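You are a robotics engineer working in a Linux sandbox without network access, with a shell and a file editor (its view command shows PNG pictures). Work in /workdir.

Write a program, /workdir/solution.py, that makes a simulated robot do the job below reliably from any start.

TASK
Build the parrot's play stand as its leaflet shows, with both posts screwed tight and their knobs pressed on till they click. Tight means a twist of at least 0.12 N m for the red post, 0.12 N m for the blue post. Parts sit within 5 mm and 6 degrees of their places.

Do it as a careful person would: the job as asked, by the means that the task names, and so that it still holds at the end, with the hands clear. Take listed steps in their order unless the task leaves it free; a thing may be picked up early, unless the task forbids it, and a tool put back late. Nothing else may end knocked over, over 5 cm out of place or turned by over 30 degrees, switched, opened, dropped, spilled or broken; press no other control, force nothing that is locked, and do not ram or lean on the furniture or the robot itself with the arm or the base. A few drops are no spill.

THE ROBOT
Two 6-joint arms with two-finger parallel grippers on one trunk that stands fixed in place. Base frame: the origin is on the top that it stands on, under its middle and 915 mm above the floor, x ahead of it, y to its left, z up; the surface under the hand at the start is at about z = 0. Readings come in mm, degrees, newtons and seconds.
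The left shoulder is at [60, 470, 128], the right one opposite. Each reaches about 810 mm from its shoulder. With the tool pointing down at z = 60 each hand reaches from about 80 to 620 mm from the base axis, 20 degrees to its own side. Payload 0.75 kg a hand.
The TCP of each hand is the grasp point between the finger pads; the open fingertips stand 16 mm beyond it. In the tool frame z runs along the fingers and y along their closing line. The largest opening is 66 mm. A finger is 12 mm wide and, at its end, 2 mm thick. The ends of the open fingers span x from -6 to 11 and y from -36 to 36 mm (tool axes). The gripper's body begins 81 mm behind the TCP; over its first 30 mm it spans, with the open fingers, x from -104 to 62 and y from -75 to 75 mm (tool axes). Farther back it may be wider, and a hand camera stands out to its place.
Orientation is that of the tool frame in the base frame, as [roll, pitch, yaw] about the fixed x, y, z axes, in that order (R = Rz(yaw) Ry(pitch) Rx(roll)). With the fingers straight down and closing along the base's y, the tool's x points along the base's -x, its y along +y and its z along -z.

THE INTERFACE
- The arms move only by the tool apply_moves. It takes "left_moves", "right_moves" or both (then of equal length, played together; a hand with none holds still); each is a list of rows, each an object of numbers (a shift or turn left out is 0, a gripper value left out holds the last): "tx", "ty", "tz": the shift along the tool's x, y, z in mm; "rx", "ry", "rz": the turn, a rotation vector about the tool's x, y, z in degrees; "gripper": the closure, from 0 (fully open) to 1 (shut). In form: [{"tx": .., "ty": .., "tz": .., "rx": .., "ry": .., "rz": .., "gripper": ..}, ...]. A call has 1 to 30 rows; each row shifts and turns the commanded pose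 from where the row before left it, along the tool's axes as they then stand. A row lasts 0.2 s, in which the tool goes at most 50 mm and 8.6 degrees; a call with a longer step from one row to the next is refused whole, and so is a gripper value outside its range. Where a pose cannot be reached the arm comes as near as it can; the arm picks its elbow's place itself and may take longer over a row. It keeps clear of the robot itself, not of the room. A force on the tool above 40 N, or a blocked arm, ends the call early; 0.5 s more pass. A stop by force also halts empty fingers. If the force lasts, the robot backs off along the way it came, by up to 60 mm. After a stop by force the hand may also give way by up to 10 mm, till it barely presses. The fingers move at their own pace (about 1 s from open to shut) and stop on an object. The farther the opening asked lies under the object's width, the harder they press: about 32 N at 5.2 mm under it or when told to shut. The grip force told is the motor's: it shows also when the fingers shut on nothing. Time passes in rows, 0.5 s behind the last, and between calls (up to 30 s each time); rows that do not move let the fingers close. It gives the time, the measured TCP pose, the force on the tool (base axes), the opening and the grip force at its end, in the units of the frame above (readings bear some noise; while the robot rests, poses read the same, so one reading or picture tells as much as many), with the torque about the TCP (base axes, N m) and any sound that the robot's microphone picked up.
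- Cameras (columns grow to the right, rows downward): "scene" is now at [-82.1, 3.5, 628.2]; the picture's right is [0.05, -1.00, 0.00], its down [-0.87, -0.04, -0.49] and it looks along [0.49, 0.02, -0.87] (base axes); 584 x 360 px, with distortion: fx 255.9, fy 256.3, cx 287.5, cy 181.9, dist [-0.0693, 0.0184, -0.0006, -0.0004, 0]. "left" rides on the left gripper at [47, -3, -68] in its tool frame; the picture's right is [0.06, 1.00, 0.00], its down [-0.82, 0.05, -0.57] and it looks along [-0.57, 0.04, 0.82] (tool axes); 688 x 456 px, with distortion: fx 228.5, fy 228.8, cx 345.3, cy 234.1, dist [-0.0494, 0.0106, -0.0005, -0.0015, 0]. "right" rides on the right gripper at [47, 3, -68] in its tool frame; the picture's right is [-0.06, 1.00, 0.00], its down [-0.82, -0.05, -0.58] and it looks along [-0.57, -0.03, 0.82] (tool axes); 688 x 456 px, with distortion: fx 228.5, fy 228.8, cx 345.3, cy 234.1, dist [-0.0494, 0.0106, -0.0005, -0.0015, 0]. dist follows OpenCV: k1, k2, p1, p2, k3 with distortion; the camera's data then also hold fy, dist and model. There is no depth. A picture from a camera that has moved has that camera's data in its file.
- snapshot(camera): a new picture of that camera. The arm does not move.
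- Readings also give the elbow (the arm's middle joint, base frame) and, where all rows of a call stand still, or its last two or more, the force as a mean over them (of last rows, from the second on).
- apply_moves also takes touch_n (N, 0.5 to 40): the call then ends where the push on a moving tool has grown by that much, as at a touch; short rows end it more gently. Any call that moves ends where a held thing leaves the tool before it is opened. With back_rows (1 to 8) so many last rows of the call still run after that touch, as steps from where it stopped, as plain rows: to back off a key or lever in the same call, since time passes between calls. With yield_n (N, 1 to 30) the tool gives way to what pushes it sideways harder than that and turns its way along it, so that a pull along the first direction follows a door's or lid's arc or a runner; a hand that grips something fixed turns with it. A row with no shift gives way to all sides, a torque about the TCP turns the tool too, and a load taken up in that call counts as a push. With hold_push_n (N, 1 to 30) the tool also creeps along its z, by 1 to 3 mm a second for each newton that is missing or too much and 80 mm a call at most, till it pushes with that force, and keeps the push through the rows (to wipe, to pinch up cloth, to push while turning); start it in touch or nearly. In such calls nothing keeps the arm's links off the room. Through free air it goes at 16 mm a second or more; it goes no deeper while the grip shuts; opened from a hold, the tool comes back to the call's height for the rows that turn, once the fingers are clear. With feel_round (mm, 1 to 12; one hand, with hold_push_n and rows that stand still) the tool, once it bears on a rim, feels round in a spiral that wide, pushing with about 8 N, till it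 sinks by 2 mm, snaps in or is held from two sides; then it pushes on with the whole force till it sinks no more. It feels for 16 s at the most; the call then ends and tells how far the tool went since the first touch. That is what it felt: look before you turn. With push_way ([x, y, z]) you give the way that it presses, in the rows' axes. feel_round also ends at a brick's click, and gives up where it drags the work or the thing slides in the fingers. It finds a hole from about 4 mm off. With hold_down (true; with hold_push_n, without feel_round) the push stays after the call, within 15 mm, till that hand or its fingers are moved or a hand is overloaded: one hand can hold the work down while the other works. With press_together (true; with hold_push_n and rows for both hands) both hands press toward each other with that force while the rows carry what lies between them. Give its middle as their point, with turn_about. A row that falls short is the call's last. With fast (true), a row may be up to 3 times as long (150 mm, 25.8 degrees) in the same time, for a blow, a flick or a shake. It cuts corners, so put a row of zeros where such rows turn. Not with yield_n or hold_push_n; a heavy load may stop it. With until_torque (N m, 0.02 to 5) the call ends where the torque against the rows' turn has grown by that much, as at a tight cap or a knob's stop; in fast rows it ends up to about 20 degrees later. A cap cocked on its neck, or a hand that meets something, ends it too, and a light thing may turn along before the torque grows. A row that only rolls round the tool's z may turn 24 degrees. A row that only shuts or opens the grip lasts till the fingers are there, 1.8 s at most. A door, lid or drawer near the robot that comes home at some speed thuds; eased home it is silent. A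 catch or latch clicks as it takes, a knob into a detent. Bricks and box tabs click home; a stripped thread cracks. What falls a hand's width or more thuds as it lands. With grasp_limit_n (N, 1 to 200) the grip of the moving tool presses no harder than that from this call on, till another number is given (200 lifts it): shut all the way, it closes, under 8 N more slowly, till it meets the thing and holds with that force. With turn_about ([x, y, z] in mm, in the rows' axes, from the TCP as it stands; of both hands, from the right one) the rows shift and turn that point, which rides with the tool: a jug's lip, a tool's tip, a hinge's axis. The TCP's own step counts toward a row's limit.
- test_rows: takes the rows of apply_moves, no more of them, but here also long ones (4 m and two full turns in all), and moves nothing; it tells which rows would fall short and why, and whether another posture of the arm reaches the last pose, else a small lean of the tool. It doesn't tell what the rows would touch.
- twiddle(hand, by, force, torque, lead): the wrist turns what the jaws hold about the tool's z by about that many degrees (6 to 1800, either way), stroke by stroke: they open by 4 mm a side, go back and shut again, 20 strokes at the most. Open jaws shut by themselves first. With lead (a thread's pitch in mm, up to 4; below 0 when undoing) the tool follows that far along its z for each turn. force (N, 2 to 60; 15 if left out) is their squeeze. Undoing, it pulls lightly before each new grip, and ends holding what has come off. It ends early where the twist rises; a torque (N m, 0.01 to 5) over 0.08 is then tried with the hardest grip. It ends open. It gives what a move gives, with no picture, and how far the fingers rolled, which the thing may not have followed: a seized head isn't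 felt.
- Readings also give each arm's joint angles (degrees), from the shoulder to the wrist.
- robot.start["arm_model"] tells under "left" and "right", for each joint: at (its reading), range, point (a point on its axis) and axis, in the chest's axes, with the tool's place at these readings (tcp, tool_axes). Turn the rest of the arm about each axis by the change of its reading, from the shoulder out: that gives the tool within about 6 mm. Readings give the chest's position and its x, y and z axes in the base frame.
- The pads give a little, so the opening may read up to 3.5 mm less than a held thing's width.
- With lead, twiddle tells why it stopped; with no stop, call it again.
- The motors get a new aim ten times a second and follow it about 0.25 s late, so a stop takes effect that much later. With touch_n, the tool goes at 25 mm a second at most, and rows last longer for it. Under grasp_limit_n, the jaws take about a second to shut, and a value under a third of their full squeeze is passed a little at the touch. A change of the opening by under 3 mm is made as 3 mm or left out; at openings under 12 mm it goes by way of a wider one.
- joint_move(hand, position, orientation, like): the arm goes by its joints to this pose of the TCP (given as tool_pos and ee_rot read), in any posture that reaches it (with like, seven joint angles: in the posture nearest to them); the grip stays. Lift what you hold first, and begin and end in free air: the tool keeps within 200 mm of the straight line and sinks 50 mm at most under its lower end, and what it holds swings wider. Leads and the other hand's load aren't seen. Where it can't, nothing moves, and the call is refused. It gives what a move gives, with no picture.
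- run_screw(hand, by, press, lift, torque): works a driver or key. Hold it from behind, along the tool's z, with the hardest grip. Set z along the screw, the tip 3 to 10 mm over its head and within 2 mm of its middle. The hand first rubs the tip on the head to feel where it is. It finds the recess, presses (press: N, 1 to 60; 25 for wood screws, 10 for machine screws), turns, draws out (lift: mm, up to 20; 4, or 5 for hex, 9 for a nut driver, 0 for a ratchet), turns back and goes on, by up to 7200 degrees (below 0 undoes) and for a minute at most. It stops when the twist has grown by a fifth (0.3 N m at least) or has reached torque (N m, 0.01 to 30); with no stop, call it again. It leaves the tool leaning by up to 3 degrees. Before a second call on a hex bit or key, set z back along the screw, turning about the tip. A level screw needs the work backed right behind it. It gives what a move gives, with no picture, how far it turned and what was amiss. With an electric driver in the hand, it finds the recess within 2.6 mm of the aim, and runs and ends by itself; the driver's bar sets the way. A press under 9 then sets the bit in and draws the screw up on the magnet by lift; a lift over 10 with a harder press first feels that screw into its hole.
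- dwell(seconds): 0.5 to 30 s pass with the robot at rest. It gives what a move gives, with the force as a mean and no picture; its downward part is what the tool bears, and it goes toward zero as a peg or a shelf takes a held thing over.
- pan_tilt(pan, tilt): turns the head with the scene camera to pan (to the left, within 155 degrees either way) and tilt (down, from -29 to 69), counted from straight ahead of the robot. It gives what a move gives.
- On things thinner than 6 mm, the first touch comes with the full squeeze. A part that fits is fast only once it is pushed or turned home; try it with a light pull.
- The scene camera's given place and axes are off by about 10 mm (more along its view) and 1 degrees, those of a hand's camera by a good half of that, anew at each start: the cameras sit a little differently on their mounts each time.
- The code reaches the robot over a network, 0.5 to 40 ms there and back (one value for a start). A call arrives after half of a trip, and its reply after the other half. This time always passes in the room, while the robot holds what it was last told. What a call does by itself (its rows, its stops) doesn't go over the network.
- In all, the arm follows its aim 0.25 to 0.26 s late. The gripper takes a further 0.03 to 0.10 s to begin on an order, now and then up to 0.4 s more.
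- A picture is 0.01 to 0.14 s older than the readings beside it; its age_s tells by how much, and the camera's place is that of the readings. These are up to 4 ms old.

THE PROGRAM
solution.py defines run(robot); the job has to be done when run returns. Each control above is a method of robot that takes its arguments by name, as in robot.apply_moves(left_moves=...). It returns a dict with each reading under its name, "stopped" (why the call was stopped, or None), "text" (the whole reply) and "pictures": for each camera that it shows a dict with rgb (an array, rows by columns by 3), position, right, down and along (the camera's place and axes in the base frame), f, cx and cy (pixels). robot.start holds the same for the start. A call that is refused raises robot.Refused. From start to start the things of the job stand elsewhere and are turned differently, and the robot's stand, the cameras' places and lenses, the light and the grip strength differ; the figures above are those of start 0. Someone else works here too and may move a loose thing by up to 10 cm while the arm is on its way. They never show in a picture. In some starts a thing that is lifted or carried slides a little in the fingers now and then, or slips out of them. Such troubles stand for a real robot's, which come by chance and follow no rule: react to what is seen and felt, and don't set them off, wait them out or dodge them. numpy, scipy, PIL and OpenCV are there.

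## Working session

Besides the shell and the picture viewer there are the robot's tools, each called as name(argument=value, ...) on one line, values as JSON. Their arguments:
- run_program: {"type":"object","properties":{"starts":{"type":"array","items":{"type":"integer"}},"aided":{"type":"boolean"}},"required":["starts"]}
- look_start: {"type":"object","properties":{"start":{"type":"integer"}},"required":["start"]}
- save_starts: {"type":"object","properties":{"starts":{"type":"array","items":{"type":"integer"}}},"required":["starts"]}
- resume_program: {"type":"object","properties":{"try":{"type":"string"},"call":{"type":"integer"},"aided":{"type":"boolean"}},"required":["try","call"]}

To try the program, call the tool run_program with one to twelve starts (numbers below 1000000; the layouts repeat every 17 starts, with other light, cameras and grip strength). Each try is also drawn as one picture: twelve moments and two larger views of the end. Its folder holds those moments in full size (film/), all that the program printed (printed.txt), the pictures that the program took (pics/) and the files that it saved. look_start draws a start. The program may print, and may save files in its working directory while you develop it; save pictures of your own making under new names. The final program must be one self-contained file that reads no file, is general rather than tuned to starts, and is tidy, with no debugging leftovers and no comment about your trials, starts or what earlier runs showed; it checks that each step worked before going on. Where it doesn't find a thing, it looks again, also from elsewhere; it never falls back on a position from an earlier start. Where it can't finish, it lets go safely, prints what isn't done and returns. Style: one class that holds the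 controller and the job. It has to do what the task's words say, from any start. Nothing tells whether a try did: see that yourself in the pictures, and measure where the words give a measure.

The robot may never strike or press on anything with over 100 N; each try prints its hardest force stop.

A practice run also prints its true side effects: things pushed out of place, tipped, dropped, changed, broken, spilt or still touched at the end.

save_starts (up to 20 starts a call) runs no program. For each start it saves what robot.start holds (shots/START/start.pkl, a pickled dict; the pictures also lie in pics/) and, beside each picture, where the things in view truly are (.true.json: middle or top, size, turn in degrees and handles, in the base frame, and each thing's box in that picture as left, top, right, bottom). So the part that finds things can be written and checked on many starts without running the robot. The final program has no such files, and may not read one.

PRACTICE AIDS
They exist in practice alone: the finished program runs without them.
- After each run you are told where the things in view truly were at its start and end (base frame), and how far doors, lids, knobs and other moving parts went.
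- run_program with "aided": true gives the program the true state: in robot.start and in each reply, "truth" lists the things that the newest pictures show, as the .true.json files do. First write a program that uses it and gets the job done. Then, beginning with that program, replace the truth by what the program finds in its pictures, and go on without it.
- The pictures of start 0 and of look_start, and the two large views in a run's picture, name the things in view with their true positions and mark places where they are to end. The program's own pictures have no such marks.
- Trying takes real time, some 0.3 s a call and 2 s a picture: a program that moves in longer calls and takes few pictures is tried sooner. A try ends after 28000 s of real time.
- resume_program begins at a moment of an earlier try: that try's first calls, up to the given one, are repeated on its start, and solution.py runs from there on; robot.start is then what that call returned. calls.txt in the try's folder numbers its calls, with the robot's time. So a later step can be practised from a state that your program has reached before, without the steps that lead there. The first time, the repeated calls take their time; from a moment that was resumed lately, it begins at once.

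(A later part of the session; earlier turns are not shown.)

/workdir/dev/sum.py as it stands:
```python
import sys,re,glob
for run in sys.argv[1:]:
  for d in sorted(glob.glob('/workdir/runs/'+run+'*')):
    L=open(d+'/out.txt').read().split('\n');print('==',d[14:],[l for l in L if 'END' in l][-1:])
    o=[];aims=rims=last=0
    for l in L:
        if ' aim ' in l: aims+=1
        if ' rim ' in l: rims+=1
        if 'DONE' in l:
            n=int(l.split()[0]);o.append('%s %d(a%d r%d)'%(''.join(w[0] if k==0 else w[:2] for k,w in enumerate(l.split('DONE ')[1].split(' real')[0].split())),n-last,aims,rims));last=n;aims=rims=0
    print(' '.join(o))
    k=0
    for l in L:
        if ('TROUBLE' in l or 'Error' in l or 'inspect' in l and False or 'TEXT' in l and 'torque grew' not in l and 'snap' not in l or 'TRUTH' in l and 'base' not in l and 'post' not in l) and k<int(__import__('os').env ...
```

run_program(starts=[64,65,66,67,68,69,70,71,72,73,74,75], aided=true)

```text
start 64: the program ran to its end; ended at 1381 s after 691 calls; force stops 0; side effects: none; picture: runs/051_start64/film.png
truly, at the start (base frame, mm): play stand base middle [267.0, -90.0, 18.0], turned -90.0 degrees; ladder side middle [343.0, -355.0, 72.0], turned 2.0 degrees; ladder side middle [403.0, -353.0, 72.0], turned 2.0 degrees; ladder rung middle [241.0, -304.0, 12.0], turned -88.0 degrees; ladder rung middle [243.0, -364.0, 12.0], turned -88.0 degrees; ladder rung middle [245.0, -424.0, 12.0], turned -88.0 degrees; ladder rung middle [247.0, -484.0, 12.0], turned -88.0 degrees; treat cup middle [144.0, 309.0, 22.0], turned -84.0 degrees; treat cup middle [154.0, 219.0, 22.0], turned -84.0 degrees; yellow chew ring middle [387.0, -473.0, 13.0], turned -88.0 degrees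; green chew ring middle [240.0, 194.0, 13.0], turned -84.0 degrees; perch middle [252.0, 132.0, 14.0], turned 6.0 degrees; red post middle [316.0, 328.0, 111.0], turned -84.0 degrees; red knob middle [228.0, 328.0, 18.0], turned -84.0 degrees; blue post middle [324.0, 253.0, 111.0], turned -84.0 degrees; blue knob middle [234.0, 266.0, 18.0], turned -84.0 degrees
truly, at the end (base frame, mm): play stand base middle [315.0, -105.0, 18.0], turned -79.0 degrees; ladder side middle [341.0, -355.0, 71.0], turned 2.0 degrees; ladder side middle [423.0, -356.0, 71.0], turned 2.0 degrees; ladder rung middle [250.0, -304.0, 12.0], turned -88.0 degrees; ladder rung middle [252.0, -364.0, 12.0], turned -88.0 degrees; ladder rung middle [254.0, -424.0, 12.0], turned -88.0 degrees; ladder rung middle [255.0, -484.0, 12.0], turned -88.0 degrees; treat cup middle [144.0, 309.0, 22.0], turned -84.0 degrees; treat cup middle [154.0, 219.0, 22.0], turned -84.0 degrees; yellow chew ring middle [395.0, -474.0, 13.0], turned -88.0 degrees; green chew ring middle [240.0, 194.0, 13.0], turned -84.0 degrees; perch middle [252.0, 132.0, 14.0], turned 6.0 degrees; red post middle [365.0, 15.0, 115.0], turned -6.0 degrees; red knob middle [228.0, 328.0, 18.0], turned -84.0 degrees; blue post middle [406.0, -197.0, 119.0], turned 146.0 degrees; blue knob middle [234.0, 266.0, 18.0], turned -84.0 degrees
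Trouble with the blue post: the fingers have missed the blue post
Trouble with the blue post: the fingers have missed the blue post
Trouble with the blue post: the fingers have missed the blue post
Trouble with the blue post: the fingers have missed the blue post
Trouble with the blue post: the fingers have missed the blue post
Trouble with the blue post: the fingers have missed the blue post
Trouble with the yellow ring: a part has been moved
Trouble with the yellow ring: the yellow ring is nowhere to be seen
Trouble with the yellow ring: the yellow ring is nowhere to be seen
untimeError('trouble limit')
                           ^^^^^^^^^^^^^^^^^^^^^^^^^^^^^^^^^^^
RuntimeError: trouble limit

start 65: the program ran to its end; ended at 1251 s after 1005 calls; force stops 0; side effects: none; picture: runs/051_start65/film.png
truly, at the start (base frame, mm): play stand base middle [267.0, -90.0, 18.0], turned -90.0 degrees; ladder side middle [368.0, -375.0, 72.0], turned 11.0 degrees; ladder side middle [427.0, -364.0, 72.0], turned 11.0 degrees; ladder rung middle [259.0, -341.0, 12.0], turned -79.0 degrees; ladder rung middle [271.0, -400.0, 12.0], turned -79.0 degrees; ladder rung middle [282.0, -459.0, 12.0], turned -79.0 degrees; ladder rung middle [293.0, -517.0, 12.0], turned -79.0 degrees; treat cup middle [162.0, 304.0, 22.0], turned -90.0 degrees; treat cup middle [162.0, 214.0, 22.0], turned -90.0 degrees; yellow chew ring middle [429.0, -486.0, 13.0], turned -79.0 degrees; green chew ring middle [245.0, 179.0, 13.0], turned -90.0 degrees; perch middle [250.0, 117.0, 14.0], turned 0.0 degrees; red post middle [335.0, 304.0, 111.0], turned -90.0 degrees; red knob middle [247.0, 314.0, 18.0], turned -90.0 degrees; blue post middle [335.0, 229.0, 111.0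], turned -90.0 degrees; blue knob middle [247.0, 252.0, 18.0], turned -90.0 degrees
truly, at the end (base frame, mm): play stand base middle [265.0, -89.0, 18.0], turned -91.0 degrees; ladder side middle [236.0, -43.0, 77.0], turned -91.0 degrees; ladder side middle [234.0, -134.0, 77.0], turned -91.0 degrees; ladder rung middle [182.0, -87.0, 52.0], turned -1.0 degrees; ladder rung middle [217.0, -88.0, 80.0], turned -1.0 degrees; ladder rung middle [253.0, -88.0, 108.0], turned -1.0 degrees; ladder rung middle [288.0, -89.0, 136.0], turned -1.0 degrees; treat cup middle [211.0, 15.0, 43.0], turned -105.0 degrees; treat cup middle [208.0, -188.0, 43.0], turned -60.0 degrees; yellow chew ring middle [337.0, 18.0, 34.0], turned -110.0 degrees; green chew ring middle [336.0, -197.0, 34.0], turned -159.0 degrees; perch middle [336.0, -91.0, 195.0], turned -91.0 degrees; red post middle [338.0, 18.0, 115.0], turned -32.0 degrees; red knob middle [338.0, 18.0, 218.0], turned -106.0 degrees; blue post middle [335.0, -198.0, 115.0], turned -122.0 degrees; blue knob middle [335.0, -198.0, 218.0], turned -150.0 degrees
truly, parts that move: second island drawer slides from 0 (shut) to 400 (open) mm: 0 at the start, 0 to 0 on the way, 0 at the end
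Trouble with the green ring: the green ring is not where it was
Trouble with the side 1: the side 1 has slid back to where it was
Trouble with the side 2: the side 2 does not go in
The play stand is built.

start 66: the program ran to its end; ended at 964 s after 743 calls; force stops 0; side effects: none; picture: runs/051_start66/film.png
truly, at the start (base frame, mm): play stand base middle [267.0, -90.0, 18.0], turned -90.0 degrees; ladder side middle [361.0, -371.0, 72.0], turned -3.0 degrees; ladder side middle [421.0, -375.0, 72.0], turned -3.0 degrees; ladder rung middle [264.0, -312.0, 12.0], turned -93.0 degrees; ladder rung middle [261.0, -372.0, 12.0], turned -93.0 degrees; ladder rung middle [258.0, -432.0, 12.0], turned -93.0 degrees; ladder rung middle [255.0, -492.0, 12.0], turned -93.0 degrees; treat cup middle [186.0, 328.0, 22.0], turned -99.0 degrees; treat cup middle [172.0, 239.0, 22.0], turned -99.0 degrees; yellow chew ring middle [395.0, -493.0, 13.0], turned -93.0 degrees; green chew ring middle [249.0, 192.0, 13.0], turned -99.0 degrees; perch middle [244.0, 130.0, 14.0], turned -9.0 degrees; red post middle [357.0, 301.0, 111.0], turned -99.0 degrees; red knob middle [272.0, 325.0, 18.0], turned -99.0 degrees; blue post middle [346.0, 227.0, 111.0], turned -99.0 degrees; blue knob middle [262.0, 264.0, 18.0], turned -99.0 degrees
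truly, at the end (base frame, mm): play stand base middle [264.0, -86.0, 18.0], turned -91.0 degrees; ladder side middle [235.0, -41.0, 77.0], turned -91.0 degrees; ladder side middle [234.0, -131.0, 77.0], turned -91.0 degrees; ladder rung middle [182.0, -84.0, 53.0], turned -1.0 degrees; ladder rung middle [217.0, -85.0, 80.0], turned -1.0 degrees; ladder rung middle [287.0, -87.0, 136.0], turned 0.0 degrees; ladder rung middle [252.0, -85.0, 108.0], turned -1.0 degrees; treat cup middle [212.0, 16.0, 43.0], turned -128.0 degrees; treat cup middle [209.0, -186.0, 43.0], turned -69.0 degrees; yellow chew ring middle [337.0, 21.0, 34.0], turned -109.0 degrees; green chew ring middle [336.0, -195.0, 34.0], turned 113.0 degrees; perch middle [336.0, -86.0, 195.0], turned -90.0 degrees; red post middle [337.0, 21.0, 115.0], turned -65.0 degrees; red knob middle [337.0, 21.0, 218.0], turned -129.0 degrees; blue post middle [335.0, -195.0, 115.0], turned -106.0 degrees; blue knob middle [335.0, -195.0, 218.0], turned -122.0 degrees
Trouble with the green ring: the green ring has not stayed in its place
Trouble with the blue knob: the blue knob is not where it was
Trouble with the side 2: the side 2 is not where it was
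The play stand is built.

start 67: the program ran to its end; ended at 936 s after 703 calls; force stops 0; side effects: none; picture: runs/051_start67/film.png
truly, at the start (base frame, mm): play stand base middle [267.0, -90.0, 18.0], turned -90.0 degrees; ladder side middle [339.0, -372.0, 72.0], turned 15.0 degrees; ladder side middle [397.0, -356.0, 72.0], turned 15.0 degrees; ladder rung middle [228.0, -345.0, 12.0], turned -75.0 degrees; ladder rung middle [244.0, -403.0, 12.0], turned -75.0 degrees; ladder rung middle [259.0, -461.0, 12.0], turned -75.0 degrees; ladder rung middle [274.0, -519.0, 12.0], turned -75.0 degrees; treat cup middle [154.0, 306.0, 22.0], turned -83.0 degrees; treat cup middle [165.0, 217.0, 22.0], turned -83.0 degrees; yellow chew ring middle [408.0, -477.0, 13.0], turned -75.0 degrees; green chew ring middle [251.0, 192.0, 13.0], turned -83.0 degrees; perch middle [264.0, 131.0, 14.0], turned 7.0 degrees; red post middle [326.0, 327.0, 111.0], turned -83.0 degrees; red knob middle [237.0, 327.0, 18.0], turned -83.0 degrees; blue post middle [335.0, 253.0, 111.0], turned -83.0 degrees; blue knob middle [245.0, 265.0, 18.0], turned -83.0 degrees
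truly, at the end (base frame, mm): play stand base middle [265.0, -89.0, 18.0], turned -89.0 degrees; ladder side middle [235.0, -134.0, 77.0], turned -89.0 degrees; ladder side middle [234.0, -44.0, 77.0], turned -89.0 degrees; ladder rung middle [182.0, -90.0, 52.0], turned 1.0 degrees; ladder rung middle [217.0, -90.0, 80.0], turned 1.0 degrees; ladder rung middle [252.0, -88.0, 108.0], turned 1.0 degrees; ladder rung middle [287.0, -89.0, 136.0], turned 1.0 degrees; treat cup middle [211.0, -192.0, 43.0], turned -113.0 degrees; treat cup middle [209.0, 12.0, 43.0], turned -98.0 degrees; yellow chew ring middle [336.0, 21.0, 34.0], turned -105.0 degrees; green chew ring middle [337.0, -195.0, 34.0], turned -171.0 degrees; perch middle [336.0, -88.0, 195.0], turned 91.0 degrees; red post middle [335.0, 20.0, 115.0], turned -25.0 degrees; red knob middle [335.0, 20.0, 218.0], turned -97.0 degrees; blue post middle [338.0, -196.0, 115.0], turned 142.0 degrees; blue knob middle [338.0, -196.0, 218.0], turned -146.0 degrees
The play stand is built.

start 68: the program ran to its end; ended at 841 s after 669 calls; force stops 0; side effects: none; picture: runs/051_start68/film.png
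truly, at the start (base frame, mm): play stand base middle [263.0, -74.0, 18.0], turned -173.0 degrees; ladder side middle [358.0, -336.0, 72.0], turned 15.0 degrees; ladder side middle [416.0, -321.0, 72.0], turned 15.0 degrees; ladder rung middle [247.0, -310.0, 12.0], turned -75.0 degrees; ladder rung middle [263.0, -368.0, 12.0], turned -75.0 degrees; ladder rung middle [278.0, -426.0, 12.0], turned -75.0 degrees; ladder rung middle [294.0, -484.0, 12.0], turned -75.0 degrees; treat cup middle [191.0, 311.0, 22.0], turned -91.0 degrees; treat cup middle [190.0, 221.0, 22.0], turned -91.0 degrees; yellow chew ring middle [427.0, -442.0, 13.0], turned -75.0 degrees; green chew ring middle [272.0, 185.0, 13.0], turned -91.0 degrees; perch middle [277.0, 123.0, 14.0], turned -1.0 degrees; red post middle [364.0, 309.0, 111.0], turned -91.0 degrees; red knob middle [276.0, 320.0, 18.0], turned -91.0 degrees; blue post middle [363.0, 234.0, 111.0], turned -91.0 degrees; blue knob middle [276.0, 258.0, 18.0], turned -91.0 degrees
truly, at the end (base frame, mm): play stand base middle [258.0, -78.0, 18.0], turned -174.0 degrees; ladder side middle [299.0, -44.0, 77.0], turned -174.0 degrees; ladder side middle [210.0, -53.0, 77.0], turned -174.0 degrees; ladder rung middle [249.0, 3.0, 52.0], turned -84.0 degrees; ladder rung middle [254.0, -31.0, 80.0], turned -84.0 degrees; ladder rung middle [257.0, -65.0, 108.0], turned -84.0 degrees; ladder rung middle [259.0, -101.0, 136.0], turned -84.0 degrees; treat cup middle [354.0, -14.0, 43.0], turned -174.0 degrees; treat cup middle [149.0, -34.0, 43.0], turned -40.0 degrees; yellow chew ring middle [372.0, -140.0, 34.0], turned -173.0 degrees; green chew ring middle [156.0, -160.0, 34.0], turned 110.0 degrees; perch middle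 [265.0, -150.0, 195.0], turned 6.0 degrees; red post middle [372.0, -139.0, 115.0], turned -12.0 degrees; red knob middle [372.0, -139.0, 218.0], turned -9.0 degrees; blue post middle [157.0, -161.0, 115.0], turned 65.0 degrees; blue knob middle [157.0, -161.0, 218.0], turned -39.0 degrees
truly, parts that move: second island drawer slides from 0 (shut) to 400 (open) mm: 0 at the start, 0 to 0 on the way, 0 at the end
The play stand is built.

start 69: the program ran to its end; ended at 1353 s after 919 calls; force stops 0; side effects: none; picture: runs/051_start69/film.png
truly, at the start (base frame, mm): play stand base middle [267.0, -90.0, 18.0], turned -90.0 degrees; ladder side middle [362.0, -366.0, 72.0], turned 8.0 degrees; ladder side middle [421.0, -357.0, 72.0], turned 8.0 degrees; ladder rung middle [255.0, -327.0, 12.0], turned -82.0 degrees; ladder rung middle [264.0, -387.0, 12.0], turned -82.0 degrees; ladder rung middle [273.0, -446.0, 12.0], turned -82.0 degrees; ladder rung middle [281.0, -505.0, 12.0], turned -82.0 degrees; treat cup middle [181.0, 324.0, 22.0], turned -91.0 degrees; treat cup middle [179.0, 234.0, 22.0], turned -91.0 degrees; yellow chew ring middle [419.0, -479.0, 13.0], turned -82.0 degrees; green chew ring middle [262.0, 197.0, 13.0], turned -91.0 degrees; perch middle [265.0, 135.0, 14.0], turned -1.0 degrees; red post middle [354.0, 320.0, 111.0], turned -91.0 degrees; red knob middle [267.0, 332.0, 18.0], turned -91.0 degrees; blue post middle [353.0, 245.0, 111.0], turned -91.0 degrees; blue knob middle [265.0, 270.0, 18.0], turned -91.0 degrees
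truly, at the end (base frame, mm): play stand base middle [266.0, -89.0, 18.0], turned -90.0 degrees; ladder side middle [236.0, -44.0, 77.0], turned -90.0 degrees; ladder side middle [236.0, -134.0, 77.0], turned -90.0 degrees; ladder rung middle [183.0, -88.0, 52.0], turned 0.0 degrees; ladder rung middle [289.0, -89.0, 136.0], turned 0.0 degrees; ladder rung middle [254.0, -89.0, 108.0], turned 0.0 degrees; ladder rung middle [219.0, -88.0, 80.0], turned -1.0 degrees; treat cup middle [210.0, -189.0, 43.0], turned -150.0 degrees; treat cup middle [211.0, 12.0, 43.0], turned -106.0 degrees; yellow chew ring middle [338.0, 18.0, 34.0], turned -111.0 degrees; green chew ring middle [337.0, -198.0, 34.0], turned 134.0 degrees; perch middle [338.0, -90.0, 195.0], turned -90.0 degrees; red post middle [339.0, 18.0, 115.0], turned -46.0 degrees; red knob middle [339.0, 18.0, 218.0], turned -121.0 degrees; blue post middle [337.0, -198.0, 115.0], turned 147.0 degrees; blue knob middle [337.0, -198.0, 218.0], turned -151.0 degrees
truly, parts that move: first island drawer slides from 0 (shut) to 400 (open) mm: 0 at the start, 0 to 0 on the way, 0 at the end
Trouble with the yellow ring: the yellow ring has not stayed in its place
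Trouble with the yellow ring: no hand can take the yellow ring to its place
Trouble with the yellow ring: no hand can take the yellow ring to its place
Trouble with the yellow ring: no hand can take the yellow ring to its place
Trouble with the side 2: no hand can take the side 2 to its place
Trouble with the side 2: the side 2 is nowhere to be seen
Trouble with the side 2: the side 2 is nowhere to be seen
Trouble with the side 2: the side 2 is nowhere to be seen
Trouble with the side 2: the side 2 is nowhere to be seen
untimeError('trouble limit')
                           ^^^^^^^^^^^^^^^^^^^^^^^^^^^^^^^^^^^
RuntimeError: trouble limit

start 70: the program ran to its end; ended at 887 s after 680 calls; force stops 0; side effects: none; picture: runs/051_start70/film.png
truly, at the start (base frame, mm): play stand base middle [267.0, -90.0, 18.0], turned -90.0 degrees; ladder side middle [358.0, -378.0, 72.0], turned 4.0 degrees; ladder side middle [418.0, -373.0, 72.0], turned 4.0 degrees; ladder rung middle [255.0, -332.0, 12.0], turned -86.0 degrees; ladder rung middle [259.0, -391.0, 12.0], turned -86.0 degrees; ladder rung middle [264.0, -451.0, 12.0], turned -86.0 degrees; ladder rung middle [269.0, -511.0, 12.0], turned -86.0 degrees; treat cup middle [168.0, 288.0, 22.0], turned -86.0 degrees; treat cup middle [174.0, 199.0, 22.0], turned -86.0 degrees; yellow chew ring middle [408.0, -494.0, 13.0], turned -86.0 degrees; green chew ring middle [259.0, 169.0, 13.0], turned -86.0 degrees; perch middle [268.0, 107.0, 14.0], turned 4.0 degrees; red post middle [341.0, 299.0, 111.0], turned -86.0 degrees; red knob middle [252.0, 304.0, 18.0], turned -86.0 degrees; blue post middle [346.0, 225.0, 111.0], turned -86.0 degrees; blue knob middle [256.0, 242.0, 18.0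], turned -86.0 degrees
truly, at the end (base frame, mm): play stand base middle [264.0, -91.0, 18.0], turned -91.0 degrees; ladder side middle [235.0, -45.0, 77.0], turned -91.0 degrees; ladder side middle [233.0, -136.0, 77.0], turned -91.0 degrees; ladder rung middle [181.0, -89.0, 52.0], turned -1.0 degrees; ladder rung middle [216.0, -89.0, 80.0], turned -1.0 degrees; ladder rung middle [252.0, -90.0, 108.0], turned -1.0 degrees; ladder rung middle [287.0, -93.0, 136.0], turned -1.0 degrees; treat cup middle [207.0, -192.0, 43.0], turned -133.0 degrees; treat cup middle [212.0, 12.0, 43.0], turned -89.0 degrees; yellow chew ring middle [338.0, 15.0, 34.0], turned -87.0 degrees; green chew ring middle [333.0, -201.0, 34.0], turned 138.0 degrees; perch middle [336.0, -92.0, 195.0], turned 89.0 degrees; red post middle [339.0, 15.0, 115.0], turned 51.0 degrees; red knob middle [339.0, 15.0, 218.0], turned -103.0 degrees; blue post middle [333.0, -201.0, 115.0], turned -104.0 degrees; blue knob middle [333.0, -201.0, 218.0], turned -131.0 degrees
The play stand is built.

start 71: the program ran to its end; ended at 937 s after 709 calls; force stops 0; side effects: none; picture: runs/051_start71/film.png
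truly, at the start (base frame, mm): play stand base middle [268.0, -88.0, 18.0], turned -90.0 degrees; ladder side middle [348.0, -375.0, 72.0], turned 2.0 degrees; ladder side middle [408.0, -373.0, 72.0], turned 2.0 degrees; ladder rung middle [246.0, -324.0, 12.0], turned -88.0 degrees; ladder rung middle [248.0, -384.0, 12.0], turned -88.0 degrees; ladder rung middle [250.0, -444.0, 12.0], turned -88.0 degrees; ladder rung middle [252.0, -504.0, 12.0], turned -88.0 degrees; treat cup middle [178.0, 322.0, 22.0], turned -97.0 degrees; treat cup middle [166.0, 233.0, 22.0], turned -97.0 degrees; yellow chew ring middle [392.0, -493.0, 13.0], turned -88.0 degrees; green chew ring middle [244.0, 188.0, 13.0], turned -97.0 degrees; perch middle [241.0, 126.0, 14.0], turned -7.0 degrees; red post middle [349.0, 300.0, 111.0], turned -97.0 degrees; red knob middle [263.0, 321.0, 18.0], turned -97.0 degrees; blue post middle [340.0, 226.0, 111.0], turned -97.0 degrees; blue knob middle [255.0, 260.0, 18.0], turned -97.0 degrees
truly, at the end (base frame, mm): play stand base middle [264.0, -89.0, 18.0], turned -91.0 degrees; ladder side middle [234.0, -133.0, 77.0], turned -91.0 degrees; ladder side middle [234.0, -43.0, 77.0], turned -90.0 degrees; ladder rung middle [182.0, -88.0, 52.0], turned 0.0 degrees; ladder rung middle [217.0, -88.0, 80.0], turned 0.0 degrees; ladder rung middle [251.0, -88.0, 108.0], turned 0.0 degrees; ladder rung middle [287.0, -89.0, 136.0], turned 0.0 degrees; treat cup middle [210.0, 13.0, 43.0], turned -127.0 degrees; treat cup middle [207.0, -189.0, 43.0], turned -67.0 degrees; yellow chew ring middle [336.0, 17.0, 34.0], turned -129.0 degrees; green chew ring middle [334.0, -197.0, 34.0], turned 127.0 degrees; perch middle [336.0, -89.0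, 195.0], turned -91.0 degrees; red post middle [337.0, 19.0, 115.0], turned 24.0 degrees; red knob middle [337.0, 19.0, 218.0], turned -130.0 degrees; blue post middle [335.0, -197.0, 115.0], turned -110.0 degrees; blue knob middle [335.0, -197.0, 218.0], turned -154.0 degrees
truly, parts that move: second island drawer slides from 0 (shut) to 400 (open) mm: 0 at the start, 0 to 0 on the way, 0 at the end
Trouble with the yellow ring: the right arm finds no clear way
Trouble with the yellow ring: the right arm finds no clear way
The play stand is built.

start 72: the program ran to its end; ended at 908 s after 726 calls; force stops 0; side effects: none; picture: runs/051_start72/film.png
truly, at the start (base frame, mm): play stand base middle [238.0, -112.0, 18.0], turned -3.0 degrees; ladder side middle [349.0, -360.0, 72.0], turned 6.0 degrees; ladder side middle [408.0, -354.0, 72.0], turned 6.0 degrees; ladder rung middle [244.0, -316.0, 12.0], turned -84.0 degrees; ladder rung middle [250.0, -375.0, 12.0], turned -84.0 degrees; ladder rung middle [256.0, -435.0, 12.0], turned -84.0 degrees; ladder rung middle [261.0, -495.0, 12.0], turned -84.0 degrees; treat cup middle [183.0, 290.0, 22.0], turned -89.0 degrees; treat cup middle [185.0, 200.0, 22.0], turned -89.0 degrees; yellow chew ring middle [400.0, -475.0, 13.0], turned -84.0 degrees; green chew ring middle [269.0, 167.0, 13.0], turned -89.0 degrees; perch middle [275.0, 105.0, 14.0], turned 1.0 degrees; red post middle [356.0, 294.0, 111.0], turned -89.0 degrees; red knob middle [268.0, 302.0, 18.0], turned -89.0 degrees; blue post middle [358.0, 219.0, 111.0], turned -89.0 degrees; blue knob middle [269.0, 240.0, 18.0], turned -89.0 degrees
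truly, at the end (base frame, mm): play stand base middle [237.0, -117.0, 18.0], turned -3.0 degrees; ladder side middle [190.0, -144.0, 77.0], turned -3.0 degrees; ladder side middle [281.0, -149.0, 77.0], turned -3.0 degrees; ladder rung middle [233.0, -199.0, 53.0], turned -93.0 degrees; ladder rung middle [236.0, -164.0, 81.0], turned -93.0 degrees; ladder rung middle [238.0, -130.0, 109.0], turned -93.0 degrees; ladder rung middle [239.0, -94.0, 137.0], turned -93.0 degrees; treat cup middle [132.0, -167.0, 43.0], turned 43.0 degrees; treat cup middle [337.0, -177.0, 43.0], turned -77.0 degrees; yellow chew ring middle [134.0, -39.0, 34.0], turned -15.0 degrees; green chew ring middle [348.0, -51.0, 34.0], turned -26.0 degrees; perch middle [241.0, -45.0, 195.0], turned -3.0 degrees; red post middle [133.0, -39.0, 115.0], turned -126.0 degrees; red knob middle [133.0, -39.0, 218.0], turned -123.0 degrees; blue post middle [349.0, -51.0, 115.0], turned -92.0 degrees; blue knob middle [349.0, -51.0, 218.0], turned 28.0 degrees
Trouble with the yellow ring: the yellow ring is not where it was
The play stand is built.

start 73: the program ran to its end; ended at 921 s after 706 calls; force stops 0; side effects: none; picture: runs/051_start73/film.png
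truly, at the start (base frame, mm): play stand base middle [267.0, -90.0, 18.0], turned -90.0 degrees; ladder side middle [340.0, -383.0, 72.0], turned 0.0 degrees; ladder side middle [400.0, -383.0, 72.0], turned 0.0 degrees; ladder rung middle [240.0, -329.0, 12.0], turned -90.0 degrees; ladder rung middle [240.0, -389.0, 12.0], turned -90.0 degrees; ladder rung middle [240.0, -449.0, 12.0], turned -90.0 degrees; ladder rung middle [240.0, -509.0, 12.0], turned -90.0 degrees; treat cup middle [155.0, 323.0, 22.0], turned -88.0 degrees; treat cup middle [159.0, 233.0, 22.0], turned -88.0 degrees; yellow chew ring middle [380.0, -503.0, 13.0], turned -90.0 degrees; green chew ring middle [243.0, 202.0, 13.0], turned -88.0 degrees; perch middle [251.0, 140.0, 14.0], turned 2.0 degrees; red post middle [328.0, 331.0, 111.0], turned -88.0 degrees; red knob middle [239.0, 337.0, 18.0], turned -88.0 degrees; blue post middle [331.0, 256.0, 111.0], turned -88.0 degrees; blue knob middle [242.0, 275.0, 18.0], turned -88.0 degrees
truly, at the end (base frame, mm): play stand base middle [262.0, -89.0, 18.0], turned -91.0 degrees; ladder side middle [233.0, -44.0, 77.0], turned -91.0 degrees; ladder side middle [232.0, -134.0, 77.0], turned -91.0 degrees; ladder rung middle [180.0, -88.0, 52.0], turned 0.0 degrees; ladder rung middle [250.0, -89.0, 108.0], turned 0.0 degrees; ladder rung middle [215.0, -89.0, 80.0], turned 0.0 degrees; ladder rung middle [285.0, -90.0, 136.0], turned 0.0 degrees; treat cup middle [209.0, 14.0, 43.0], turned -118.0 degrees; treat cup middle [208.0, -190.0, 43.0], turned -74.0 degrees; yellow chew ring middle [334.0, 17.0, 34.0], turned -129.0 degrees; green chew ring middle [333.0, -197.0, 34.0], turned 136.0 degrees; perch middle [334.0, -90.0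, 195.0], turned -91.0 degrees; red post middle [335.0, 18.0, 115.0], turned -26.0 degrees; red knob middle [335.0, 18.0, 218.0], turned -148.0 degrees; blue post middle [333.0, -198.0, 115.0], turned 156.0 degrees; blue knob middle [333.0, -198.0, 218.0], turned -150.0 degrees
The play stand is built.

start 74: the program ran to its end; ended at 893 s after 674 calls; force stops 0; side effects: none; picture: runs/051_start74/film.png
truly, at the start (base frame, mm): play stand base middle [267.0, -90.0, 18.0], turned -90.0 degrees; ladder side middle [354.0, -366.0, 72.0], turned 17.0 degrees; ladder side middle [411.0, -349.0, 72.0], turned 17.0 degrees; ladder rung middle [243.0, -344.0, 12.0], turned -73.0 degrees; ladder rung middle [260.0, -401.0, 12.0], turned -73.0 degrees; ladder rung middle [278.0, -459.0, 12.0], turned -73.0 degrees; ladder rung middle [295.0, -516.0, 12.0], turned -73.0 degrees; treat cup middle [159.0, 308.0, 22.0], turned -91.0 degrees; treat cup middle [158.0, 218.0, 22.0], turned -91.0 degrees; yellow chew ring middle [427.0, -469.0, 13.0], turned -73.0 degrees; green chew ring middle [241.0, 182.0, 13.0], turned -91.0 degrees; perch middle [245.0, 120.0, 14.0], turned -1.0 degrees; red post middle [332.0, 306.0, 111.0], turned -91.0 degrees; red knob middle [244.0, 317.0, 18.0], turned -91.0 degrees; blue post middle [331.0, 231.0, 111.0], turned -91.0 degrees; blue knob middle [244.0, 255.0, 18.0], turned -91.0 degrees
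truly, at the end (base frame, mm): play stand base middle [263.0, -88.0, 18.0], turned -90.0 degrees; ladder side middle [234.0, -133.0, 77.0], turned -90.0 degrees; ladder side middle [233.0, -42.0, 77.0], turned -90.0 degrees; ladder rung middle [181.0, -88.0, 52.0], turned 0.0 degrees; ladder rung middle [216.0, -88.0, 80.0], turned 0.0 degrees; ladder rung middle [251.0, -88.0, 108.0], turned 0.0 degrees; ladder rung middle [286.0, -86.0, 136.0], turned 0.0 degrees; treat cup middle [208.0, 14.0, 43.0], turned -107.0 degrees; treat cup middle [209.0, -188.0, 43.0], turned -64.0 degrees; yellow chew ring middle [335.0, 21.0, 34.0], turned -104.0 degrees; green chew ring middle [335.0, -196.0, 34.0], turned 133.0 degrees; perch middle [335.0, -87.0, 195.0], turned -90.0 degrees; red post middle [335.0, 21.0, 115.0], turned -30.0 degrees; red knob middle [335.0, 21.0, 218.0], turned -106.0 degrees; blue post middle [336.0, -195.0, 115.0], turned -107.0 degrees; blue knob middle [336.0, -195.0, 218.0], turned -153.0 degrees
truly, parts that move: second island drawer slides from 0 (shut) to 400 (open) mm: 0 at the start, 0 to 0 on the way, 0 at the end
The play stand is built.

start 75: the program ran to its end; ended at 952 s after 731 calls; force stops 0; side effects: none; picture: runs/051_start75/film.png
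truly, at the start (base frame, mm): play stand base middle [285.0, -91.0, 18.0], turned -91.0 degrees; ladder side middle [358.0, -364.0, 72.0], turned 0.0 degrees; ladder side middle [418.0, -363.0, 72.0], turned 0.0 degrees; ladder rung middle [258.0, -310.0, 12.0], turned -90.0 degrees; ladder rung middle [258.0, -370.0, 12.0], turned -90.0 degrees; ladder rung middle [258.0, -430.0, 12.0], turned -90.0 degrees; ladder rung middle [258.0, -490.0, 12.0], turned -90.0 degrees; treat cup middle [171.0, 336.0, 22.0], turned -100.0 degrees; treat cup middle [155.0, 247.0, 22.0], turned -100.0 degrees; yellow chew ring middle [398.0, -483.0, 13.0], turned -90.0 degrees; green chew ring middle [231.0, 198.0, 13.0], turned -100.0 degrees; perch middle [225.0, 136.0, 14.0], turned -10.0 degrees; red post middle [341.0, 306.0, 111.0], turned -100.0 degrees; red knob middle [256.0, 331.0, 18.0], turned -100.0 degrees; blue post middle [328.0, 232.0, 111.0], turned -100.0 degrees; blue knob middle [245.0, 270.0, 18.0], turned -100.0 degrees
truly, at the end (base frame, mm): play stand base middle [281.0, -91.0, 18.0], turned -91.0 degrees; ladder side middle [252.0, -46.0, 77.0], turned -91.0 degrees; ladder side middle [251.0, -136.0, 77.0], turned -91.0 degrees; ladder rung middle [199.0, -90.0, 52.0], turned -1.0 degrees; ladder rung middle [234.0, -90.0, 80.0], turned 0.0 degrees; ladder rung middle [304.0, -92.0, 136.0], turned -1.0 degrees; ladder rung middle [269.0, -92.0, 108.0], turned -1.0 degrees; treat cup middle [225.0, -194.0, 43.0], turned -178.0 degrees; treat cup middle [229.0, 11.0, 43.0], turned -121.0 degrees; yellow chew ring middle [353.0, 16.0, 34.0], turned -114.0 degrees; green chew ring middle [351.0, -200.0, 34.0], turned 124.0 degrees; perch middle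 [353.0, -91.0, 195.0], turned -91.0 degrees; red post middle [354.0, 16.0, 115.0], turned -59.0 degrees; red knob middle [354.0, 16.0, 218.0], turned -131.0 degrees; blue post middle [352.0, -200.0, 115.0], turned 123.0 degrees; blue knob middle [352.0, -200.0, 218.0], turned -149.0 degrees
The play stand is built.
```

```bash
cd /workdir; awk '$1>=128 && $1<=215' runs/051_start64/out.txt | grep -v "scene \| left [a-z][a-z]:\| right [a-z][a-z]:" | cut -c1-170
```

```text
 129   300   look left [ 0.38 -0.42 -0.15 -0.12  0.09  0.05] bb:82/264
 132   306 mount right [ 10.5 -10.5  -6. ] [ 10.13 -10.34  -6.06  -0.25   0.1    0.07] 0.33
 132   306   look right [ 0. -0.  0.  0.  0. -0.] bb:3/384 bk:0/20 yr:0/54 gr:0/35 pp:0/114 c2:0/28
 132   306   cand rung 1 right 0.7 [ 340.  -376.    12.3] 0.33 74
 132   306   cand rung 1 right 0.66 [ 338.  -346.    12.3] 0.31 72
 132   306   cand rung 1 right 0.62 [ 404.  -400.    12.3] 0.14 67
 135   312   look left [-0.18 -0.04  0.32  0.03 -0.08 -0.15] bb:90/173
 135   312   cand rung 1 left 0.57 [372.  160.   12.3] 0.0 5
 139   321 mount right [ 0.   1.5 10.5] [-0.08  1.78 10.01  0.14  0.16 -0.04] 0.48
 139   321   look right [ 0.  0. -0.  0.  0.  0.] bb:3/277 pp:0/40
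 143   334   look left [-0.22  0.37 -0.41 -0.02  0.01  0.14] bb:56/213
 146   341 mount right [-10.5   1.5   3. ] [-11.05   1.6    3.5    0.12   0.61  -0.13] 0.47
 146   341   look right [-0.  0. -0. -0. -0.  0.] bb:0/204 yr:0/48
 146   341   cand rung 1 right 0.75 [ 358.  -354.    12.3] 0.42 71
 146   341   cand rung 1 right 0.74 [ 358.  -376.    12.3] 0.25 69
 149   345   look left [ 0.01 -0.29  0.93  0.15 -0.06  0.04] bb:66/24
 151   349   look left [-0.17  0.24  0.2  -0.07 -0.   -0.03] bb:93/397
 154   357 mount right [-7.5  1.5 16.5] [-8.14  1.41 17.61  0.11  0.6  -0.16] 0.51
 154   357   look right [ 0.36  0.13 -0.52 -0.07 -0.08 -0.18] bb:0/426 rp:0/89 bp:0/93 gr:13/38 pp:2/143 c1:38/31 c2:17/39
 158   365 mount right [ 9.  -9.  -4.5] [ 9.  -9.  -4.5  0.   0.  -0. ] 0.18
 158   365   look right [-0.  0.  0. -0.  0. -0.] bb:0/269 yr:0/49 pp:0/28 r2:0/65
 161   372   look left [ 0.01 -0.06 -0.01 -0.01 -0.02  0.03] bb:89/229
 164   381 mount right [-4.5 -1.5 13.5] [-4.75 -0.44 12.3   0.07  0.46  0.32] 0.61
 164   381   look right [ 0. -0. -0.  0.  0. -0.] bb:0/415 rp:0/86 bp:0/93 gr:0/32 pp:0/88 c1:15/23 c2:11/28
 167   389   look left [-0.06  0.3  -0.2  -0.05  0.04 -0.06] bb:94/288
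 170   395 mount right [-3.  -1.5 16.5] [-3.84 -1.01 16.31  0.05  0.5  -0.09] 0.55
 170   395   look right [-0.  0. -0.  0. -0.  0.] bb:3/460 pp:0/114 c1:19/33 c2:2/45
 172   399 mount right [-4.5 -1.5 12. ] [-4.82 -0.65 11.6   0.04  0.62  0.18] 0.7
 172   399   look right [-0. -0. -0.  0. -0. -0.] bb:0/270 rp:0/67 bp:0/70 yr:0/66 pp:0/92
 175   407   look left [ 0.1  -0.29 -0.18 -0.08  0.09  0.03] bb:84/264
 178   413 mount right [-4.5  0.  10.5] [-5.2  -0.92  8.91 -0.05  0.22  0.02] 0.5
 178   413   look right [-0.14 -1.09 -0.1  -0.36  0.22  0.51] bb:21/371 yr:0/58 gr:14/22 pp:35/100
 178   413   cand rung 2 right 0.76 [ 348.  -332.    12.3] 0.35 75
 178   413   cand rung 2 right 0.73 [ 348.  -368.    12.3] 0.41 78
 178   413   cand rung 2 right 0.56 [ 404.  -372.    12.3] 0.39 71
 178   413   cand rung 2 right 0.52 [ 422.  -366.    12.3] 0.21 67
 181   419   look left [-0.21 -0.22  0.06  0.01 -0.01 -0.14] bb:90/174
 181   419   cand rung 2 left 0.58 [374.  160.   12.3] 0.09 6
 184   427 mount right [-4.5 -1.5 10.5] [-4.8  -0.95 10.78  0.08  0.63 -0.05] 0.61
 184   427   look right [-0. -0.  0. -0.  0. -0.] bb:0/249 rp:0/47 bp:0/56 yr:0/49 pp:0/80
 187   438   look left [-0.1   0.05 -0.16 -0.13 -0.01  0.04] bb:54/213
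 190   446 mount right [-10.5   1.5   6. ] [-10.64   1.63   6.     0.12   0.65  -0.08] 0.47
 190   446   look right [-0. -0. -0. -0. -0.  0.] bb:0/207 yr:0/48
 190   446   cand rung 2 right 0.93 [ 356.  -356.    12.3] 0.4 71
 190   446   cand rung 2 right 0.85 [ 354.  -332.    12.3] 0.33 72
 193   450   look left [ 0.26 -0.1   0.81  0.1   0.02 -0.13] bb:79/33
 195   454   look left [-0.04  0.34  0.07  0.01  0.01  0.02] bb:93/400 yr:0/20
 198   462 mount right [-7.5  1.5 16.5] [-8.13  1.41 17.63  0.11  0.6  -0.16] 0.52
 198   462   look right [ 0.27  0.05 -0.36 -0.01 -0.05 -0.12] bb:0/427 rp:0/88 bp:0/92 gr:15/38 pp:1/143 c2:16/39
 202   470 mount right [-3.  -1.5 16.5] [-3.81 -1.06 16.36 -0.01  0.43 -0.1 ] 0.56
 202   470   look right [-0. -0. -0.  0. -0.  0.] bb:0/283 bp:0/32 yr:0/54 pp:0/33 r3:0/70
 205   477   look left [-0.18 -0.02  0.35  0.01 -0.03  0.08] bb:88/230
 208   485 mount right [-4.5 -1.5 13.5] [-4.77 -0.45 12.22  0.06  0.46  0.32] 0.59
 208   485   look right [ 0. -0. -0.  0.  0. -0.] bb:2/388 rp:0/80 bp:0/85 gr:0/30 pp:0/92 c1:14/22 c2:18/28
 211   494   look left [ 0.19  0.22 -0.15 -0.02 -0.01 -0.08] bb:96/289
 214   500 mount right [-3.  -1.5 16.5] [-3.83 -1.03 16.27  0.03  0.48 -0.09] 0.56
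 214   500   look right [-0.19 -0.2   0.38  0.1   0.07  0.08] bb:7/460 pp:3/114 c2:6/46
```

```bash
cd /workdir; df -h . | tail -1; wc -l src/*.py; K=7 python3 dev/sum.py 051 | cut -c1-220 | head -120
```

```text
/dev/vda        252G   31G   51G  38% /
   114 src/a_geometry.py
   193 src/b_shapes.py
   114 src/c_parts.py
   180 src/d_vision.py
   155 src/e_arm.py
   340 src/f_belief.py
   265 src/g_motion.py
    67 src/h_survey.py
   369 src/i_handling.py
   245 src/j_job.py
  2042 total
== 051_start64 [' 691  1380 END real 1943']
rpo 388(a6 r7)
 445   880 TROUBLE the fingers have missed the blue post
 470   932    TEXT apply_moves stopped in row 13 (right hand): the held thing left the tool; the commanded pose is now the measured one
 476   945 TROUBLE the fingers have missed the blue post
 499   996 TROUBLE the fingers have missed the blue post
 522  1047 TROUBLE the fingers have missed the blue post
 544  1096 TROUBLE the fingers have missed the blue post
 567  1145 TROUBLE the fingers have missed the blue post
== 051_start65 ['1005  1251 END real 2665']
rpo 96(a4 r2) bpo 86(a3 r2) yri 49(a4 r3) gri 92(a4 r3) p 38(a2 r3) rkn 51(a2 r3) bkn 68(a3 r2) s1 83(a4 r9) s2 263(a25 r52) r1 27(a2 r2) r2 29(a4 r2) r3 29(a3 r3) r4 24(a2 r2) c1 26(a2 r2) c2 37(a3 r2)
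 237   325    TRUTH green chew ring [272. 166.  13.] -90.0 0
 238   327 TROUBLE the green ring is not where it was
 498   639 TROUBLE the side 1 has slid back to where it was
 712   896 TROUBLE the side 2 does not go in
== 051_start66 [' 743   964 END real 1906']
rpo 94(a3 r2) bpo 77(a2 r2) yri 53(a5 r3) gri 56(a5 r3) p 37(a2 r3) rkn 53(a3 r2) bkn 77(a4 r3) s1 79(a8 r12) s2 57(a3 r4) r1 27(a3 r2) r2 25(a3 r2) r3 26(a3 r2) r4 23(a2 r2) c1 24(a2 r2) c2 28(a2 r2)
 221   305    TRUTH yellow chew ring [337.  21.  34.] -109.0 0
 274   361 TROUBLE the green ring has not stayed in its place
 375   470    TRUTH blue knob [223. 180.  18.] -92.0 0
 376   472 TROUBLE the blue knob is not where it was
 536   690 TROUBLE the side 2 is not where it was
== 051_start67 [' 703   936 END real 1863']
rpo 93(a3 r2) bpo 77(a3 r3) yri 50(a4 r4) gri 46(a4 r3) p 50(a4 r3) rkn 48(a3 r2) bkn 71(a4 r3) s1 43(a3 r5) s2 44(a3 r5) r1 25(a2 r2) r2 23(a2 r2) r3 26(a3 r2) r4 24(a2 r2) c1 24(a2 r2) c2 52(a3 r3)
 217   310    TRUTH yellow chew ring [336.  21.  34.] -105.0 0
== 051_start68 [' 669   841 END real 1652']
rpo 88(a3 r2) bpo 77(a2 r2) yri 47(a4 r3) gri 50(a4 r3) p 42(a4 r2) rkn 47(a3 r2) bkn 48(a4 r2) s1 55(a9 r3) s2 60(a4 r9) r1 26(a2 r3) r2 24(a2 r2) r3 24(a2 r2) r4 27(a2 r2) c1 24(a2 r2) c2 23(a2 r2)
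 349   450    TRUTH red knob [ 372. -140.  218.] -9.0 2
== 051_start69 [' 919  1353 END real 2426']
rpo 101(a3 r2) bpo 72(a3 r2) gri 114(a9 r7) yri 23(a0 r0) p 38(a3 r2) rkn 49(a2 r3) bkn 73(a4 r3) s1 70(a7 r10) s2 41(a2 r5) r1 27(a3 r2) r2 29(a3 r3) r3 23(a2 r2) r4 23(a2 r2) c1 28(a2 r2) c2 46(a2 r2)
 223   309    TRUTH yellow chew ring [338.  18.  34.] -111.0 0
 226   312 TROUBLE the yellow ring has not stayed in its place
 236   336 TROUBLE no hand can take the yellow ring to its place
 284   388    TRUTH green chew ring [ 337. -198.   34.] 134.0 0
 297   417 TROUBLE no hand can take the yellow ring to its place
 305   436 TROUBLE no hand can take the yellow ring to its place
 393   540    TRUTH red knob [338.  19. 219.] -121.0 1
== 051_start70 [' 680   887 END real 1798']
rpo 88(a2 r3) bpo 76(a3 r2) yri 50(a4 r4) gri 47(a4 r3) p 34(a2 r2) rkn 45(a2 r2) bkn 52(a4 r3) s1 58(a4 r9) s2 45(a2 r6) r1 27(a3 r2) r2 27(a3 r3) r3 24(a2 r2) r4 26(a2 r2) c1 24(a2 r2) c2 50(a2 r2)
== 051_start71 [' 709   937 END real 1837']
rpo 90(a2 r2) bpo 75(a2 r2) yri 81(a4 r3) gri 50(a5 r3) p 38(a2 r3) rkn 53(a3 r2) bkn 79(a5 r3) s1 40(a2 r5) s2 41(a3 r4) r1 29(a3 r3) r2 23(a2 r2) r3 24(a2 r2) r4 29(a4 r3) c1 24(a2 r2) c2 26(a2 r2)
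 178   263 TROUBLE the right arm finds no clear way
 183   280 TROUBLE the right arm finds no clear way
 243   348    TRUTH yellow chew ring [336.  17.  34.] -129.0 0
 450   571    TRUTH blue knob [ 335. -197.  219.] -154.0 0
== 051_start72 [' 726   908 END real 1835']
rpo 99(a3 r3) bpo 77(a2 r2) yri 64(a4 r4) gri 56(a4 r5) p 44(a4 r3) rkn 50(a3 r3) bkn 57(a5 r3) s1 51(a4 r7) s2 43(a3 r5) r1 24(a2 r2) r2 31(a2 r3) r3 23(a2 r2) r4 23(a2 r2) c1 28(a2 r3) c2 49(a2 r2)
 183   261    TRUTH yellow chew ring [ 355. -483.   13.] -85.0 0
 184   264 TROUBLE the yellow ring is not where it was
 293   392    TRUTH green chew ring [348. -51.  34.] -26.0 0
 717   886    TRUTH treat cup [ 337. -177.   43.] -77.0 0
== 051_start73 [' 706   921 END real 1907']
rpo 89(a3 r2) bpo 83(a3 r2) yri 51(a5 r3) gri 52(a6 r3) p 35(a2 r2) rkn 45(a2 r2) bkn 66(a3 r2) s1 81(a8 r13) s2 42(a4 r3) r1 27(a2 r3) r2 24(a2 r2) r3 27(a3 r3) r4 24(a2 r2) c1 24(a2 r2) c2 29(a2 r2)
== 051_start74 [' 674   893 END real 1791']
rpo 101(a3 r3) bpo 80(a3 r2) yri 51(a4 r4) gri 50(a5 r3) p 38(a2 r3) rkn 43(a2 r2) bkn 66(a2 r2) s1 40(a2 r5) s2 42(a3 r4) r1 25(a2 r2) r2 27(a2 r3) r3 27(a2 r3) r4 25(a2 r3) c1 24(a2 r2) c2 28(a3 r2)
 229   322    TRUTH yellow chew ring [335.  21.  34.] -104.0 0
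== 051_start75 [' 731   952 END real 1971']
rpo 91(a2 r2) bpo 79(a3 r2) yri 50(a4 r4) gri 52(a5 r3) p 38(a2 r3) rkn 50(a3 r3) bkn 70(a3 r2) s1 61(a5 r9) s2 47(a3 r5) r1 29(a4 r2) r2 25(a3 r2) r3 25(a3 r2) r4 27(a4 r2) c1 32(a4 r2) c2 48(a2 r2)
```

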